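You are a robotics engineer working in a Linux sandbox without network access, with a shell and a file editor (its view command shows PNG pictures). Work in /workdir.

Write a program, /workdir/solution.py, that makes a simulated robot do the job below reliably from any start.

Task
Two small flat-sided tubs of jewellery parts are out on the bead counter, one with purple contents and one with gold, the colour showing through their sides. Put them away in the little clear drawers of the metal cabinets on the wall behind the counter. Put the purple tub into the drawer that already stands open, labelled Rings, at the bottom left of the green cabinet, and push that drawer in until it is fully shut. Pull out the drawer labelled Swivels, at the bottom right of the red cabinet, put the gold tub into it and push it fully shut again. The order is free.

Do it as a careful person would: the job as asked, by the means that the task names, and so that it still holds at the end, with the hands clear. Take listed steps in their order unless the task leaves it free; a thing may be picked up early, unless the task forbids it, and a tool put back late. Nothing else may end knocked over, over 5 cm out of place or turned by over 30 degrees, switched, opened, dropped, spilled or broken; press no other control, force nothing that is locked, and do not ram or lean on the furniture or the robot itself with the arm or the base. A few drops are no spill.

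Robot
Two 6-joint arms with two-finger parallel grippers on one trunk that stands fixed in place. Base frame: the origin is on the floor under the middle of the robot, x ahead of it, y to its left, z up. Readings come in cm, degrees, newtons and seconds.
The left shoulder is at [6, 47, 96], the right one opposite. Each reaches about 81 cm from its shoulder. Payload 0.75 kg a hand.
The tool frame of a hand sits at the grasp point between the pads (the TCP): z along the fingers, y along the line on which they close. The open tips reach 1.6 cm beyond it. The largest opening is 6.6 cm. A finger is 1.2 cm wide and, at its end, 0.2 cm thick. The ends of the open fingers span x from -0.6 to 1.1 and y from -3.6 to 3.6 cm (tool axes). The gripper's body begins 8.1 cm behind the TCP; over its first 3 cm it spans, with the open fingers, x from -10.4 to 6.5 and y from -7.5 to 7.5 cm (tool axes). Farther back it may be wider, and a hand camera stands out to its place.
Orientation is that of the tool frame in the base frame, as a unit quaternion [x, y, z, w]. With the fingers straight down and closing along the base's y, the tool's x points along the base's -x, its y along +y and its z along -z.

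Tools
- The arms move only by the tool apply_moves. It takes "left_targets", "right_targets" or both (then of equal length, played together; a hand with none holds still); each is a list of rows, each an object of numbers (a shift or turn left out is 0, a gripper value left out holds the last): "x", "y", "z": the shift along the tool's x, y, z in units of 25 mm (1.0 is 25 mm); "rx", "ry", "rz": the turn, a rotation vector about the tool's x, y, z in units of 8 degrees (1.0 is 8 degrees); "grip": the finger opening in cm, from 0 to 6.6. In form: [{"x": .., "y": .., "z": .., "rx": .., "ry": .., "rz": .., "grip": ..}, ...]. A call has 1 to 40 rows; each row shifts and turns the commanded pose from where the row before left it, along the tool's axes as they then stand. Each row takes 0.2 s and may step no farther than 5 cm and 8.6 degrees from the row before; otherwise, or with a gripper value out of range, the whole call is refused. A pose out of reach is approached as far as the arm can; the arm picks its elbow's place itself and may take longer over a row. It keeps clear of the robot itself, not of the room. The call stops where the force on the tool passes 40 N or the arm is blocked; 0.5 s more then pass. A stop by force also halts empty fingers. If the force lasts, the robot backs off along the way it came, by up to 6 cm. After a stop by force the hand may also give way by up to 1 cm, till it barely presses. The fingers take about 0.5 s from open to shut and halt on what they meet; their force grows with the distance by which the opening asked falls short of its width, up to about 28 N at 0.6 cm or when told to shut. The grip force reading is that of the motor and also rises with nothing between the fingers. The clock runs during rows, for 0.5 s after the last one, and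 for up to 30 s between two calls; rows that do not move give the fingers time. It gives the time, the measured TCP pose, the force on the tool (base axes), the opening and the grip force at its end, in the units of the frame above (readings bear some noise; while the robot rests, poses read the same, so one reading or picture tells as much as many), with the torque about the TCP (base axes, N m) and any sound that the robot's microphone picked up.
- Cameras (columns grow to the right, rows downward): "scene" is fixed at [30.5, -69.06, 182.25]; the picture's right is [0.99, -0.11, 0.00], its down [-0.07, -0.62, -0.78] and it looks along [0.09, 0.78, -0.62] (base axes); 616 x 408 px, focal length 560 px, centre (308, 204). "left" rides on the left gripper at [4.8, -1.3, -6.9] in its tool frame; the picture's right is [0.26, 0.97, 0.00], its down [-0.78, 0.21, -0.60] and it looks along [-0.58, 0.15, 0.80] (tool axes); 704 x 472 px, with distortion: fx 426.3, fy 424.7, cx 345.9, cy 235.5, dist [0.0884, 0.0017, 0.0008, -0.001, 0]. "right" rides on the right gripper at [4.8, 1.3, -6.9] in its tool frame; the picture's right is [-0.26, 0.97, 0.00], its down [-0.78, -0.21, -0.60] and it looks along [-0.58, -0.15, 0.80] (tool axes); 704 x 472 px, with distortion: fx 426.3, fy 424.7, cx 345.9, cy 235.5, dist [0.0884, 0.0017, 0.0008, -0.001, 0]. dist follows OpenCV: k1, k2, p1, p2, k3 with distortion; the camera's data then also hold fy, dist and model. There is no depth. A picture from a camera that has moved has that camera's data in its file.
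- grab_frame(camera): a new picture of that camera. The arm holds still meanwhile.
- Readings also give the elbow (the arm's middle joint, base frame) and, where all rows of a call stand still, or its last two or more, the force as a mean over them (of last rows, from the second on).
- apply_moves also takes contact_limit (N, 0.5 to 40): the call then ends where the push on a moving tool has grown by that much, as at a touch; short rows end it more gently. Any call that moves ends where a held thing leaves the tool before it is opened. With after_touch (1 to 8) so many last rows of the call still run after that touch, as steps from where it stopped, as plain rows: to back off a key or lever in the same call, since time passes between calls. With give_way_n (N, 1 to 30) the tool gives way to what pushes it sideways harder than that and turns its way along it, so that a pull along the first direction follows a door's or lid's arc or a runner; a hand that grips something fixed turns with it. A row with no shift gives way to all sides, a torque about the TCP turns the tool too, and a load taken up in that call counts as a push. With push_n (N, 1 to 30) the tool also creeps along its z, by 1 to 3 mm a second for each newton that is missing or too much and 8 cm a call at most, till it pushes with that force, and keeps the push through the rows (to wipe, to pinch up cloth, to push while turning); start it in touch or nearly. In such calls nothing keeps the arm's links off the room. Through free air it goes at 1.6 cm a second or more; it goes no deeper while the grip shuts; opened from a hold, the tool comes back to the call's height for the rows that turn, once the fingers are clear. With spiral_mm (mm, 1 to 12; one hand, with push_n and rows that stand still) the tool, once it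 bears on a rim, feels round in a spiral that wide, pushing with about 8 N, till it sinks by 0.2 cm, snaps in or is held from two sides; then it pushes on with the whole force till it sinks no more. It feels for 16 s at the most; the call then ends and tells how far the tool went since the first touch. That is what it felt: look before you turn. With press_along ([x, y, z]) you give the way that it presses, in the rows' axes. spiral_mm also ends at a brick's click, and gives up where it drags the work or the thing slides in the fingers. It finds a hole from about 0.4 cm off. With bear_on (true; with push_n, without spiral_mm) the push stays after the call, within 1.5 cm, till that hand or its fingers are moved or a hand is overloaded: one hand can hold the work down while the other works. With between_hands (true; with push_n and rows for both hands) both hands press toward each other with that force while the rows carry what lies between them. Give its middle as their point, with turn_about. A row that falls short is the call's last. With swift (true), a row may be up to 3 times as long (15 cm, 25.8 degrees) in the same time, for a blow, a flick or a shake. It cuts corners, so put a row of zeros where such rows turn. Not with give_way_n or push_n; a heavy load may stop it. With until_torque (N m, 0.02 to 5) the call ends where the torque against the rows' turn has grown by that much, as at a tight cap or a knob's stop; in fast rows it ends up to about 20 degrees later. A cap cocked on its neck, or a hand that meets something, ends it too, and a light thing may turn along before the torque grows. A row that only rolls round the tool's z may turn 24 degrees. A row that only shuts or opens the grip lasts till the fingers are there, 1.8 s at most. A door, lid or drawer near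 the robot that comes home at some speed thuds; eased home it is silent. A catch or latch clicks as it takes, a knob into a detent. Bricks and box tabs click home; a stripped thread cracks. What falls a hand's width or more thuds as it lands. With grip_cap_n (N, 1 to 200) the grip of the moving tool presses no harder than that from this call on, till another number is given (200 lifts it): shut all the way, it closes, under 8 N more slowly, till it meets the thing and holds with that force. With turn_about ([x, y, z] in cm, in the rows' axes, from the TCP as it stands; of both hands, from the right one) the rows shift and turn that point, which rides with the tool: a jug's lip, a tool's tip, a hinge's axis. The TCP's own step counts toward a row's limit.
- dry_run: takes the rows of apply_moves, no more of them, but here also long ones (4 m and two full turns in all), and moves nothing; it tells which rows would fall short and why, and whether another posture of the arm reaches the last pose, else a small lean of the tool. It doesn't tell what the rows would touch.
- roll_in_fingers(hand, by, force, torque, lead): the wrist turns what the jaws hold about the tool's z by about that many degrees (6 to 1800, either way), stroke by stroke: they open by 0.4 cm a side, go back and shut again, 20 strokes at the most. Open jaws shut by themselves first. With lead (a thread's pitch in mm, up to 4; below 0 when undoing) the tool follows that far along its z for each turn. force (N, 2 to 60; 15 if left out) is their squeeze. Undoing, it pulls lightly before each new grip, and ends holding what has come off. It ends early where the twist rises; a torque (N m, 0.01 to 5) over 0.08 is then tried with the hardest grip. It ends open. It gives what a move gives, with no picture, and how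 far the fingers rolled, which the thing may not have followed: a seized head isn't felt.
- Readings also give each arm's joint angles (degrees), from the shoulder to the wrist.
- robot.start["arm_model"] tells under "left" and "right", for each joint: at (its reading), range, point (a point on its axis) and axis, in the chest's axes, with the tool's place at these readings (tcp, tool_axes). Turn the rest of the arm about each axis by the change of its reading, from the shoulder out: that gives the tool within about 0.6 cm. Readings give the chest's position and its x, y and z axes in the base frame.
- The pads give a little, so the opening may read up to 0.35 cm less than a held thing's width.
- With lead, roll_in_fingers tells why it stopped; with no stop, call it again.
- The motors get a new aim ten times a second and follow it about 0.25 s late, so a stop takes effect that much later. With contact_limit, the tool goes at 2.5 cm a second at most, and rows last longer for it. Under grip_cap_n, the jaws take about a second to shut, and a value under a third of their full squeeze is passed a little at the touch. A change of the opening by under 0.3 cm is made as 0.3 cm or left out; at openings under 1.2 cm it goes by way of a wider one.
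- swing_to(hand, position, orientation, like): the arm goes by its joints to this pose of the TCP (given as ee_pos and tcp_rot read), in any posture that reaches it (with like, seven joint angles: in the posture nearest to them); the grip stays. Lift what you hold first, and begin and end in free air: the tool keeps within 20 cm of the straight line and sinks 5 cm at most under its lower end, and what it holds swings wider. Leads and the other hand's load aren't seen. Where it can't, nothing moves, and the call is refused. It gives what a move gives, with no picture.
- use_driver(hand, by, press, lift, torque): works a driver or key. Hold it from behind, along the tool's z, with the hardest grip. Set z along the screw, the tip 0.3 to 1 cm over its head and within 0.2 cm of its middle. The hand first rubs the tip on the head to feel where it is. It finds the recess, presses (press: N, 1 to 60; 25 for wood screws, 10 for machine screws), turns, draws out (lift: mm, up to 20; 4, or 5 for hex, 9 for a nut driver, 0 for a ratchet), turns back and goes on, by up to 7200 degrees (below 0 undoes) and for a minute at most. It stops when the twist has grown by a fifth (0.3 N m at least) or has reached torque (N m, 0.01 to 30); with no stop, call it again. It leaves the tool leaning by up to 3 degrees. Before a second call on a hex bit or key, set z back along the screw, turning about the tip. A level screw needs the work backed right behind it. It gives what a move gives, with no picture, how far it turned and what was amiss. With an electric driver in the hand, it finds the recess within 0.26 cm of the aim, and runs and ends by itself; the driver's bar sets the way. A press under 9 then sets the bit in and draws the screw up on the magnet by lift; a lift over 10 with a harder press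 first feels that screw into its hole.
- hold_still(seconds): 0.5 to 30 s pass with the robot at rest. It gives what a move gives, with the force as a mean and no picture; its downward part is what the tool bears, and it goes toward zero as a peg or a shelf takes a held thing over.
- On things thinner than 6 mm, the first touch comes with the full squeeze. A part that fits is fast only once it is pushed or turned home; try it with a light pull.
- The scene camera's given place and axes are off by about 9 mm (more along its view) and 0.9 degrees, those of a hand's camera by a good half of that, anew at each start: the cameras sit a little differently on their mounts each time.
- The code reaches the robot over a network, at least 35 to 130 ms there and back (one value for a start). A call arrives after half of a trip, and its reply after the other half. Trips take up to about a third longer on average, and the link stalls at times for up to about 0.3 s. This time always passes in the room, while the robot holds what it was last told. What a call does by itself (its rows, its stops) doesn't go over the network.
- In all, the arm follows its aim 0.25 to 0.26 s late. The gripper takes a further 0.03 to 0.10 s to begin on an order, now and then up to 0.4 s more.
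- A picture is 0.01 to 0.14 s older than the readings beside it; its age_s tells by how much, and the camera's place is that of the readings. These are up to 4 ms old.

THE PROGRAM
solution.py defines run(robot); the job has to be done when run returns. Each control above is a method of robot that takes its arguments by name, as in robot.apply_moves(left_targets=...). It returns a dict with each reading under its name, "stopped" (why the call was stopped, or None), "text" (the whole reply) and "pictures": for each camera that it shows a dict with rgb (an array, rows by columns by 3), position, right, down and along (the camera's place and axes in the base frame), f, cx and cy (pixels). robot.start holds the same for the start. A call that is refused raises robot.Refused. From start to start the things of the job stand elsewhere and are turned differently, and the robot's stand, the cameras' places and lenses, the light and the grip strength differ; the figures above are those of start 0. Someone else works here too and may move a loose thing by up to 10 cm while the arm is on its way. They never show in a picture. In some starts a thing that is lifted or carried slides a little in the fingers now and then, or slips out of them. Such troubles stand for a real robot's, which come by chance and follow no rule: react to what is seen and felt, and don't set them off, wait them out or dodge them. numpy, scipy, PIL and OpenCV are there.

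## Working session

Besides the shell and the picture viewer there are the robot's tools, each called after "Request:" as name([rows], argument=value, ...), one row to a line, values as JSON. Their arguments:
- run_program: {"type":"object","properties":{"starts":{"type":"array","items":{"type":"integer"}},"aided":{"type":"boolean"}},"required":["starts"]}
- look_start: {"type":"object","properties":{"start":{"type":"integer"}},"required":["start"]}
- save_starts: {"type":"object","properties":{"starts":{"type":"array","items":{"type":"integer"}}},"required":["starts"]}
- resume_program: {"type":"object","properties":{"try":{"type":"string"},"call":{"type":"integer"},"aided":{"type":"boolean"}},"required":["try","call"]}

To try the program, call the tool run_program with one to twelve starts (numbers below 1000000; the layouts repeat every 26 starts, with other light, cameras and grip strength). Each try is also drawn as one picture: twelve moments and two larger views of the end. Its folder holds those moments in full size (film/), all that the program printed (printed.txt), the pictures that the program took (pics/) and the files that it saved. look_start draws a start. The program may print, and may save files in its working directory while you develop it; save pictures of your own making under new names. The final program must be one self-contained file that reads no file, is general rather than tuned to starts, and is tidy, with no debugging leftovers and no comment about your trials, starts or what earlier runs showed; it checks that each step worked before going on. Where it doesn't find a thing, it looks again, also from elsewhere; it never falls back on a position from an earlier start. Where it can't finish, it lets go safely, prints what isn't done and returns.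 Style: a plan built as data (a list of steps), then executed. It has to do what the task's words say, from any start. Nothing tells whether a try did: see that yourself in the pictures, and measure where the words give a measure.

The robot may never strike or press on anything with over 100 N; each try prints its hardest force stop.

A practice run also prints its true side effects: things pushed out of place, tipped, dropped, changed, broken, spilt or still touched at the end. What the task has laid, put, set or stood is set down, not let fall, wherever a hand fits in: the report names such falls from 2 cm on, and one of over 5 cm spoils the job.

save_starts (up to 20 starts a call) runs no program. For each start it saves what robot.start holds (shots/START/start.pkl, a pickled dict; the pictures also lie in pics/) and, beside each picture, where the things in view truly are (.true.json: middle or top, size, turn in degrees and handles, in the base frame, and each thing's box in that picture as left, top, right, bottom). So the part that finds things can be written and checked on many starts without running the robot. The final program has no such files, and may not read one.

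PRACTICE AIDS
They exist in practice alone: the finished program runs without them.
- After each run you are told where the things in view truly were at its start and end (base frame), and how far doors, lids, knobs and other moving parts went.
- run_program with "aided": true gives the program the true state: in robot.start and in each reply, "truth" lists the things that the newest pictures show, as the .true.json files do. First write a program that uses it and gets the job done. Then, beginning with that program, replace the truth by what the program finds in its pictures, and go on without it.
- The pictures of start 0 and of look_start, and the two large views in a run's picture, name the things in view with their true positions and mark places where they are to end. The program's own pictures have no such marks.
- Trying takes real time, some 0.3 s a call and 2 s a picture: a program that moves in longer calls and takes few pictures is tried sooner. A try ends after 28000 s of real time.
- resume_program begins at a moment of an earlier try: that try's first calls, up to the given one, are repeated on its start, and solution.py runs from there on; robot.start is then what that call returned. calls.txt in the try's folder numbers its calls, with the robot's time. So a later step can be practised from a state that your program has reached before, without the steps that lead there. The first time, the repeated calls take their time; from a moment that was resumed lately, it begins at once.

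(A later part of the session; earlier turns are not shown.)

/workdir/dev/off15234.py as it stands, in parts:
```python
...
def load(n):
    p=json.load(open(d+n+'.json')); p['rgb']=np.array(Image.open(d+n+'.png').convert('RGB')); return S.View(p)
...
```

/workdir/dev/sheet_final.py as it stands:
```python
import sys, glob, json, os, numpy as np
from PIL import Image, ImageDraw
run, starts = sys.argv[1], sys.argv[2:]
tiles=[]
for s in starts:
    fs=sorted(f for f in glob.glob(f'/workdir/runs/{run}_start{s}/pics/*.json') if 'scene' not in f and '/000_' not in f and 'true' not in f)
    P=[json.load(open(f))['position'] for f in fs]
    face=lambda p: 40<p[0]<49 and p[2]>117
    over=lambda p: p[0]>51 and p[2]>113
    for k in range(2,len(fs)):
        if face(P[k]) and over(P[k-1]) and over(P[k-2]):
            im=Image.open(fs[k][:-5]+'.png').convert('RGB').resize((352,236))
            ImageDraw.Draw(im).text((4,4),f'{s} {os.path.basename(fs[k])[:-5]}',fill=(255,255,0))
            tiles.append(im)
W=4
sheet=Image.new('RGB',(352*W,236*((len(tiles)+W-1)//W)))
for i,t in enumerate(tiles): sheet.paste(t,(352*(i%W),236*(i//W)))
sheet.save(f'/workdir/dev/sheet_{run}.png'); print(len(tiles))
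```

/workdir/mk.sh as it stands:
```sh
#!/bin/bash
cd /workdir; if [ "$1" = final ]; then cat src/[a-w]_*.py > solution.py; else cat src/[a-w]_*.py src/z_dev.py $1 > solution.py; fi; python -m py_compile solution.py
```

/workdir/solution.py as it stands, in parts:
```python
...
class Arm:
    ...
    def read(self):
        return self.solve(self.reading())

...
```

```bash
cd /workdir; d=067_start260009; n=$(grep -n "> pull Swivels" runs/$d/dev.txt | head -1 | cut -d: -f1); tail -n +$((n-3)) runs/$d/dev.txt | grep -E "tubs|choose|STOP|> |!|heard|tipped|DRAWN|miss|held" | cut -c1-170 | head -120; head -n $n runs/$d/dev.txt | grep -c STOP
```

```text
  #118 right tubs [32.66  5.35 88.77] h56 s0 upright gold
  !  the purple tub could not be taken
 > recover
 > pull Swivels
  > shut Rings
   grip 0 -> 0.0 22.4N moved [-0.03  0.03 -0.09]
   STOP stopped in row 18 (left hand): the force on the tool passed its limit at 40 N (the readings are from after the stop); the commanded pose is now the me [-3.2, 4.3,
   touch miss [ 0.25  0.02  0.57 -0.64 -0.81 -0.1 ] F [-3.2, 4.3, 0.3] tip [ 65.37  -0.07 101.48]
   grip 0 -> 0.0 25.9N moved [-0.03  0.02  0.08]
   STOP stopped in row 13 (left hand): the force on the tool passed its limit at 40 N (the readings are from after the stop); the commanded pose is now the me [2.0, -1.9,
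   touch miss [ 0.54  0.22  0.08 -0.14 -0.31 -0.07] F [2.0, -1.9, 0.7] tip [ 65.34  -0.28 101.99]
  grip 4.8 -> 4.8 0.1N moved [-0.08  0.12 -0.01]
  grip 0 -> 2.97 12.9N moved [ 0.06  0.02 -0.05]
  touch miss [ 0.15 -0.14 -0.   -0.07  0.3   0.23] F [14.7, -13.4, -0.6] tip [53.23 14.14 99.46]
  grip 4.8 -> 4.77 0.2N moved [-0.18 -0.07 -0.04]
 > stow gold Swivels
  > find gold
   #126 scene tubs [32.56  4.67 88.57] h56 s0 upright gold [58.93 20.16 88.85] h2 s0 upright gold
   #127 left tubs [32.35  5.   88.7 ] h56 s0 upright None
  > pull Swivels
  choose left style (5, 1.0) h-124 cost 2.49 
  #129 left tubs [32.33  4.98 88.58] h56 s0 upright gold
  choose left style (5, 1.0) h-124 cost 2.32 
  > take gold
   settle miss [-0.19 -0.06  0.31 -0.62  0.31  0.22]
   grip 0 -> 4.6 33.0N moved [ 0.   -0.   -0.05]
   DRAWN [32.53  4.94 92.61] h56 s0 -> None strain 0.00 0.01s
   #131 held n84 0.98 change [-0.13  0.13  0.06 -0.61 -2.23  0.97] op 4.6
  #133 held n82 0.91 change [-0.24  0.06  0.48 -0.13  5.46 -0.94] op 4.58
  #134 held n76 0.85 change [-0.02 -0.03  0.03 -0.53 -0.23 -0.51] op 4.58
  touch miss [-0.04 -0.09 -0.01  0.04  0.36  0.06] F [6.2, -5.5, 9.3] tip [ 59.66  14.09 103.74] tub [ 57.7   14.09 102.75] h-179 s45 low 98.60
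  grip 5.2 -> 5.17 0.1N moved [-0.01 -0.02 -0.18]
  > lies_in left Swivels
 > shut Swivels
  grip 0 -> 0.0 23.2N moved [-0.    0.04 -0.47]
  touch miss [ 0.12 -0.1   0.09  0.37 -0.66 -0.58] F [-31.7, 21.2, -3.1] tip [ 65.41  14.1  102.02]
 > stow purple Rings
  > find purple
   #138 scene tubs
   #139 left tubs [39.27 -0.85 89.2 ] h135 s90 on end purple
  > pull Rings
   grip 4.8 -> 4.8 0.0N moved [ 0.05 -0.03  0.06]
   settle miss [ 0.11  0.08  0.59 -0.16 -0.53  0.13]
   grip 0 -> 2.99 12.5N moved [ 0.09 -0.04 -0.04]
   touch miss [ 0.03 -0.14  0.14 -0.17 -0.14 -0.21] F [14.0, -18.6, -1.9] tip [53.44 -0.01 99.38]
   grip 4.8 -> 4.8 0.2N moved [-0.09  0.12 -0.25]
  choose right style (44, -0.8) h50 cost 0.20 STAGE upright[35.    4.   88.65] h90 s0
  #144 right tubs [39.64 -0.57 89.2 ] h135 s90 on end purple
  choose right style (44, -0.8) h50 cost 0.13 STAGE upright[30.    0.   88.65] h90 s0
  > take purple
   #145 tipped 0.78 at [39.73 -0.81 89.47] h135 s90 change [ 0.09 -0.24  0.26 -0.    0.   -0.51]
   grip 0 -> 4.6 33.1N moved [-0.08  0.08 -0.07]
   DRAWN [39.69 -0.86 93.62] h-179 s90 -> None strain 0.00 0.00s
  > set_down right
   #146 held n78 0.82 change [-0.07 -0.09  0.32  0.59  0.47  0.48] op 4.6
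   touch miss [-0.08 -0.15 -0.7  -0.9   0.29  0.09] F [2.7, 1.8, 9.1] tip [30.02 -1.8  88.23] tub [29.99 -0.13 89.07] h91 s1 low 86.34
  choose left style (5, 1.0) h90 cost 3.05 
  #147 left tubs [29.5   0.04 88.43] h91 s0 upright purple
  choose left style (5, 1.0) h91 cost 2.98 
  > take purple
   STOP stopped in row 1 (left hand): the force on the tool passed its limit at 40 N (the readings are from after the stop); the commanded pose is now the mea [1.3, -3.8,
   !  the left arm stopped in row 1 (left hand): the force on the tool passed its limit at 40 N (the readings are from after the stop); the commanded pose is now the meas
  !  the left arm stopped in row 1 (left hand): the force on the tool passed its limit at 40 N (the readings are from after the stop); the commanded pose is now the measu
 > recover
 > stow purple Rings
  > pull Rings
  #150 tipped 0.00 at [ 53.39  -1.38 101.92] h135 s90 change [-1.62 -1.38 -0.03  0.    0.    0.75]
  #150 tipped 0.00 at [ 56.39  -1.34 101.97] h135 s90 change [-0.02 -1.34  0.02  0.    0.   -0.23]
  #150 tipped 0.00 at [ 57.8    1.43 101.97] h135 s90 change [-0.01  1.43  0.02  0.    0.    0.1 ]
  #150 tipped 0.00 at [ 59.47   1.44 101.98] h135 s90 change [ 0.26  1.44  0.03  0.    0.   -0.3 ]
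  > lies_in left Rings
  > find purple
   #153 scene tubs [31.58  0.   88.98] h93 s0 upright purple [59.72 12.64 88.57] h-1 s0 upright None
  > pull Rings
  choose left style (5, 1.0) h93 cost 3.03 
  #155 left tubs [31.43  0.76 88.63] h94 s0 upright None
  choose left style (5, 1.0) h94 cost 2.96 
  > take purple
   grip 0 -> 4.58 33.0N moved [-0.02 -0.02 -0.04]
   DRAWN [31.43  0.73 92.68] h94 s0 -> [6. 0. 0.] strain 0.00 0.01s
   #157 held n80 0.92 change [-0.13  0.08  0.08  0.52 -2.01  0.25] op 4.58
  settle miss [ 0.26  0.05  0.01  0.04 -0.23  0.13]
  #159 held n77 0.89 change [-0.09 -0.02  0.22 -1.01  4.43 -0.63] op 4.58
  #160 held n73 0.84 change [-0.01 -0.01  0.03  0.08 -0.21 -0.01] op 4.58
  touch miss [ 0.03  0.01 -0.22  0.01  0.26  0.17] F [24.9, -25.9, 8.2] tip [ 60.17  -0.02 104.28] tub [ 58.32   0.39 103.35] h-4 s51 low 98.82
  grip 5.2 -> 5.17 0.0N moved [-0.15 -0.17  0.1 ]
  > lies_in left Rings
 > shut Rings
  grip 0 -> 0.0 25.6N moved [0.02 0.02 0.05]
  settle miss [ 0.03  0.2  -0.29  0.14  0.03  0.33]
  STOP stopped in row 13 (left hand): the force on the tool passed its limit at 40 N (the readings are from after the stop); the commanded pose is now the me [8.9, -12.0,
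  touch miss [ 0.28  0.24  0.04  0.28 -0.04 -0.1 ] F [8.9, -12.0, 1.2] tip [ 65.35  -0.3  102.04]
  grip 0 -> 0.0 25.3N moved [-0.08  0.05 -0.04]
  STOP stopped in row 15 (left hand): the force on the tool passed its limit at 40 N (the readings are from after the stop); the commanded pose is now the me [-1.5, 0.6, 
  touch miss [ 0.57  0.45 -0.04 -0.    0.02  0.24] F [-1.5, 0.6, -0.9] tip [ 65.3   -0.52 102.11]
0
```

```bash
cd /workdir; d=067_start260009; grep -n -A10 "#147" runs/$d/dev.txt | cut -c1-250; python - <<'E'
import pickle, cv2, numpy as np
L=pickle.load(open('/workdir/runs/067_start260009/log.pkl','rb'))
ims=[]
for i in (147,148,155,156):
    im=cv2.imdecode(L[i]['pic']['rgb'],1)[...,::-1].copy(); im=cv2.resize(im,(704,472))
    cv2.putText(im,f'#{i}',(10,30),0,1,(0,255,0),2); ims.append(im); print(i,L[i]['tool'][:3,3].round(2))
cv2.imwrite('/workdir/dev/tmp_a.png',np.vstack([np.hstack(ims[:2]),np.hstack(ims[2:])]))
E
grep -h -B3 "STOP" runs/0[3-6]*/dev.txt | grep -A2 -E "> take|lid n.* 88\.[0-9]+ ?\]" | grep -c STOP
```

```text
230:  #147 left tubs [29.5   0.04 88.43] h91 s0 upright purple
231-  choose left style (5, 1.0) h91 cost 2.98 
232-  > take purple
233-   #148 lid n86 1.00 change [ 0.03  0.08  0.05 -0.69  0.21  0.17] at [29.52  0.12 88.48] h92 s1
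234-   STOP stopped in row 1 (left hand): the force on the tool passed its limit at 40 N (the readings are from after the stop); the commanded pose is now the mea [1.3, -3.8, 3.3] [-0.6, -0.1, -2.1]
235-   !  the left arm stopped in row 1 (left hand): the force on the tool passed its limit at 40 N (the readings are from after the stop); the commanded pose is now the measured one
236-  !  the left arm stopped in row 1 (left hand): the force on the tool passed its limit at 40 N (the readings are from after the stop); the commanded pose is now the measured one
237- > recover
238- > stow purple Rings
239-  > pull Rings
240-   #149 t1337 locate Rings 11.29 n499 0.71 corr [-0.01 -0.01 -0.02 -0.12  0.13  0.07]
147 [ 30.36   1.8  101.31]
148 [29.32  1.57 92.3 ]
155 [ 31.67   1.67 101.36]
156 [31.21  2.38 92.71]
6
```

View /workdir/dev/tmp_a.png

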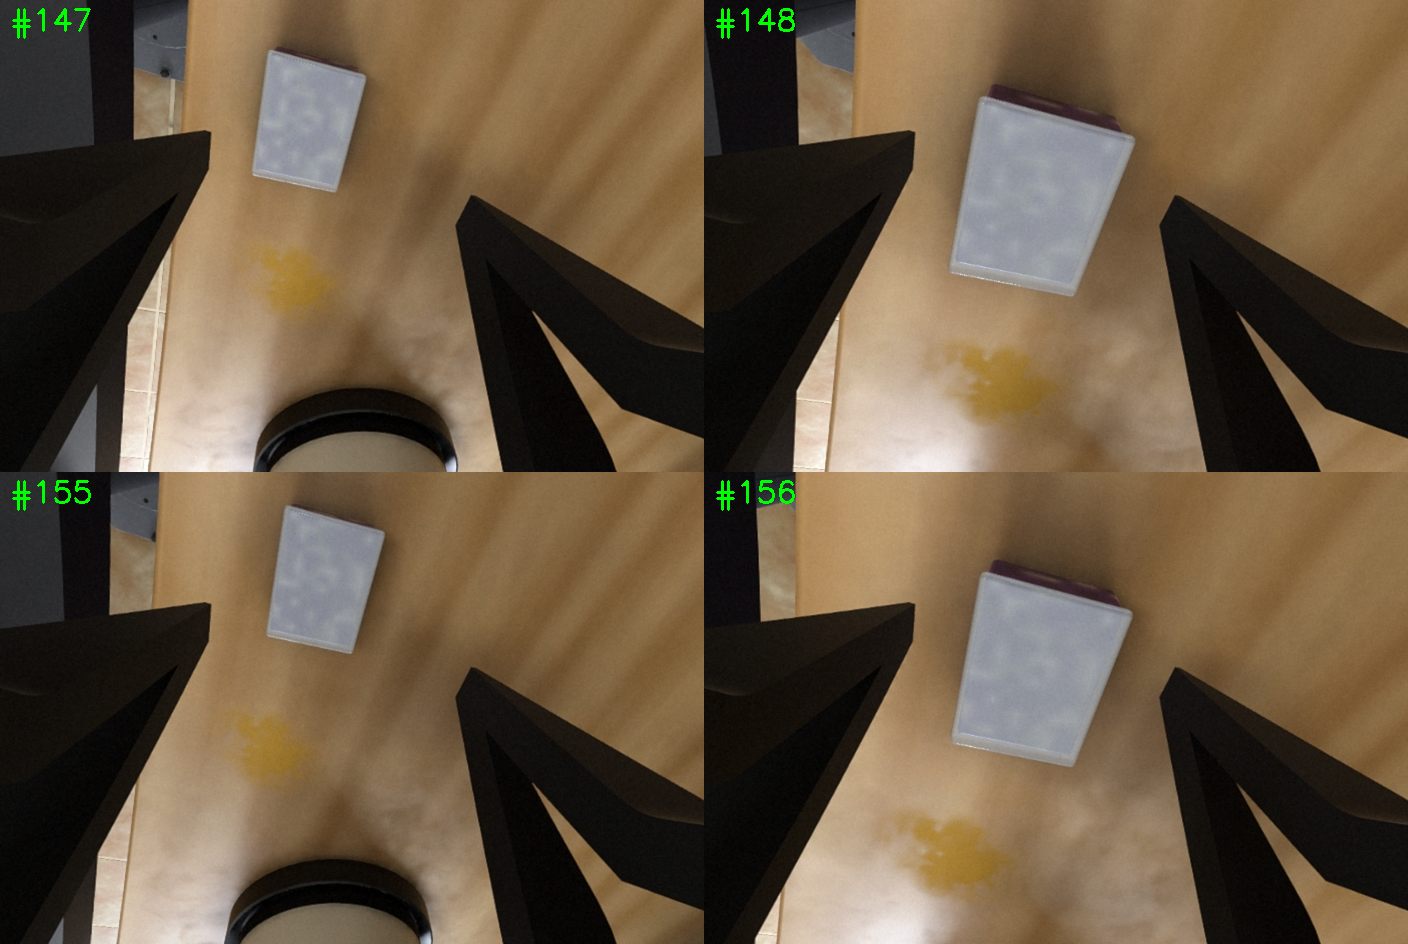

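```bash
cd /workdir; ./mk.sh final; rm -rf src_v10; cp -r src src_v10; cp solution.py dev/solution_run068.py; md5sum solution.py; awk 'length>100{print FILENAME": "FNR}' solution.py; python - <<'E'
import ast,re
s=open('/workdir/solution.py').read(); t=ast.parse(s)
names=[n.name for n in ast.walk(t) if isinstance(n,(ast.FunctionDef,ast.ClassDef))]+[x.id for n in t.body if isinstance(n,ast.Assign) for tg in n.targets for x in ast.walk(tg) if isinstance(x,ast.Name)]
print('unused:',[n for n in set(names) if len(re.findall(r'\b'+n+r'\b',s))<2])
E
sed -n '/    def find(self/,/# ---- moving about/p' solution.py; python dev/sheet_final.py 064 260007 260011
```

```text
9b62de23858385715a9c37df8e1ee9e9  solution.py
unused: []
    def find(self, colour):
        """The pose of the tub of this colour on the counter.

        While a tub is missing, a colour is not believed from afar: it may be that of the missing
        one. If all the views leave a doubt, only what was seen from close by is taken for a tub.
        """
        room, told, confirmed = self.room, [], []
        for count, view in enumerate(self.views_of_counter()):
            seen = room.take_in(view, afresh=count == 0)
            told += [(tub, view.colour(tub, room.tubs)) for tub in seen]
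            confirmed += seen if view.is_close() else []
            found = self.single_out(colour, told)
            if found is not None and (self.all_seen() or any(found is tub for tub in confirmed)):
                return found
        room.tubs = [tub for tub in room.tubs if any(apart(tub, old) < 4 for old in confirmed)]
        found = self.single_out(colour, told)
        if found is None:
            raise Trouble(f"the {colour} tub cannot be made out on the counter")
        return found

    def all_seen(self):
        return len(self.room.tubs) + len(self.stowed) == 2

    def single_out(self, colour, told):
        """The known tub of this colour, as the views agree or by ruling out the other, or None."""
        tubs = self.room.tubs
        verdicts = [{hue for old, hue in told if hue and apart(old, tub) < 4} for tub in tubs]
        colours = [hues.pop() if len(hues) == 1 else None for hues in verdicts]
        wanted = None if self.all_seen() and colour not in colours else colour
        return tubs[colours.index(wanted)] if colours.count(wanted) == 1 else None

    # ---- moving about
4
```

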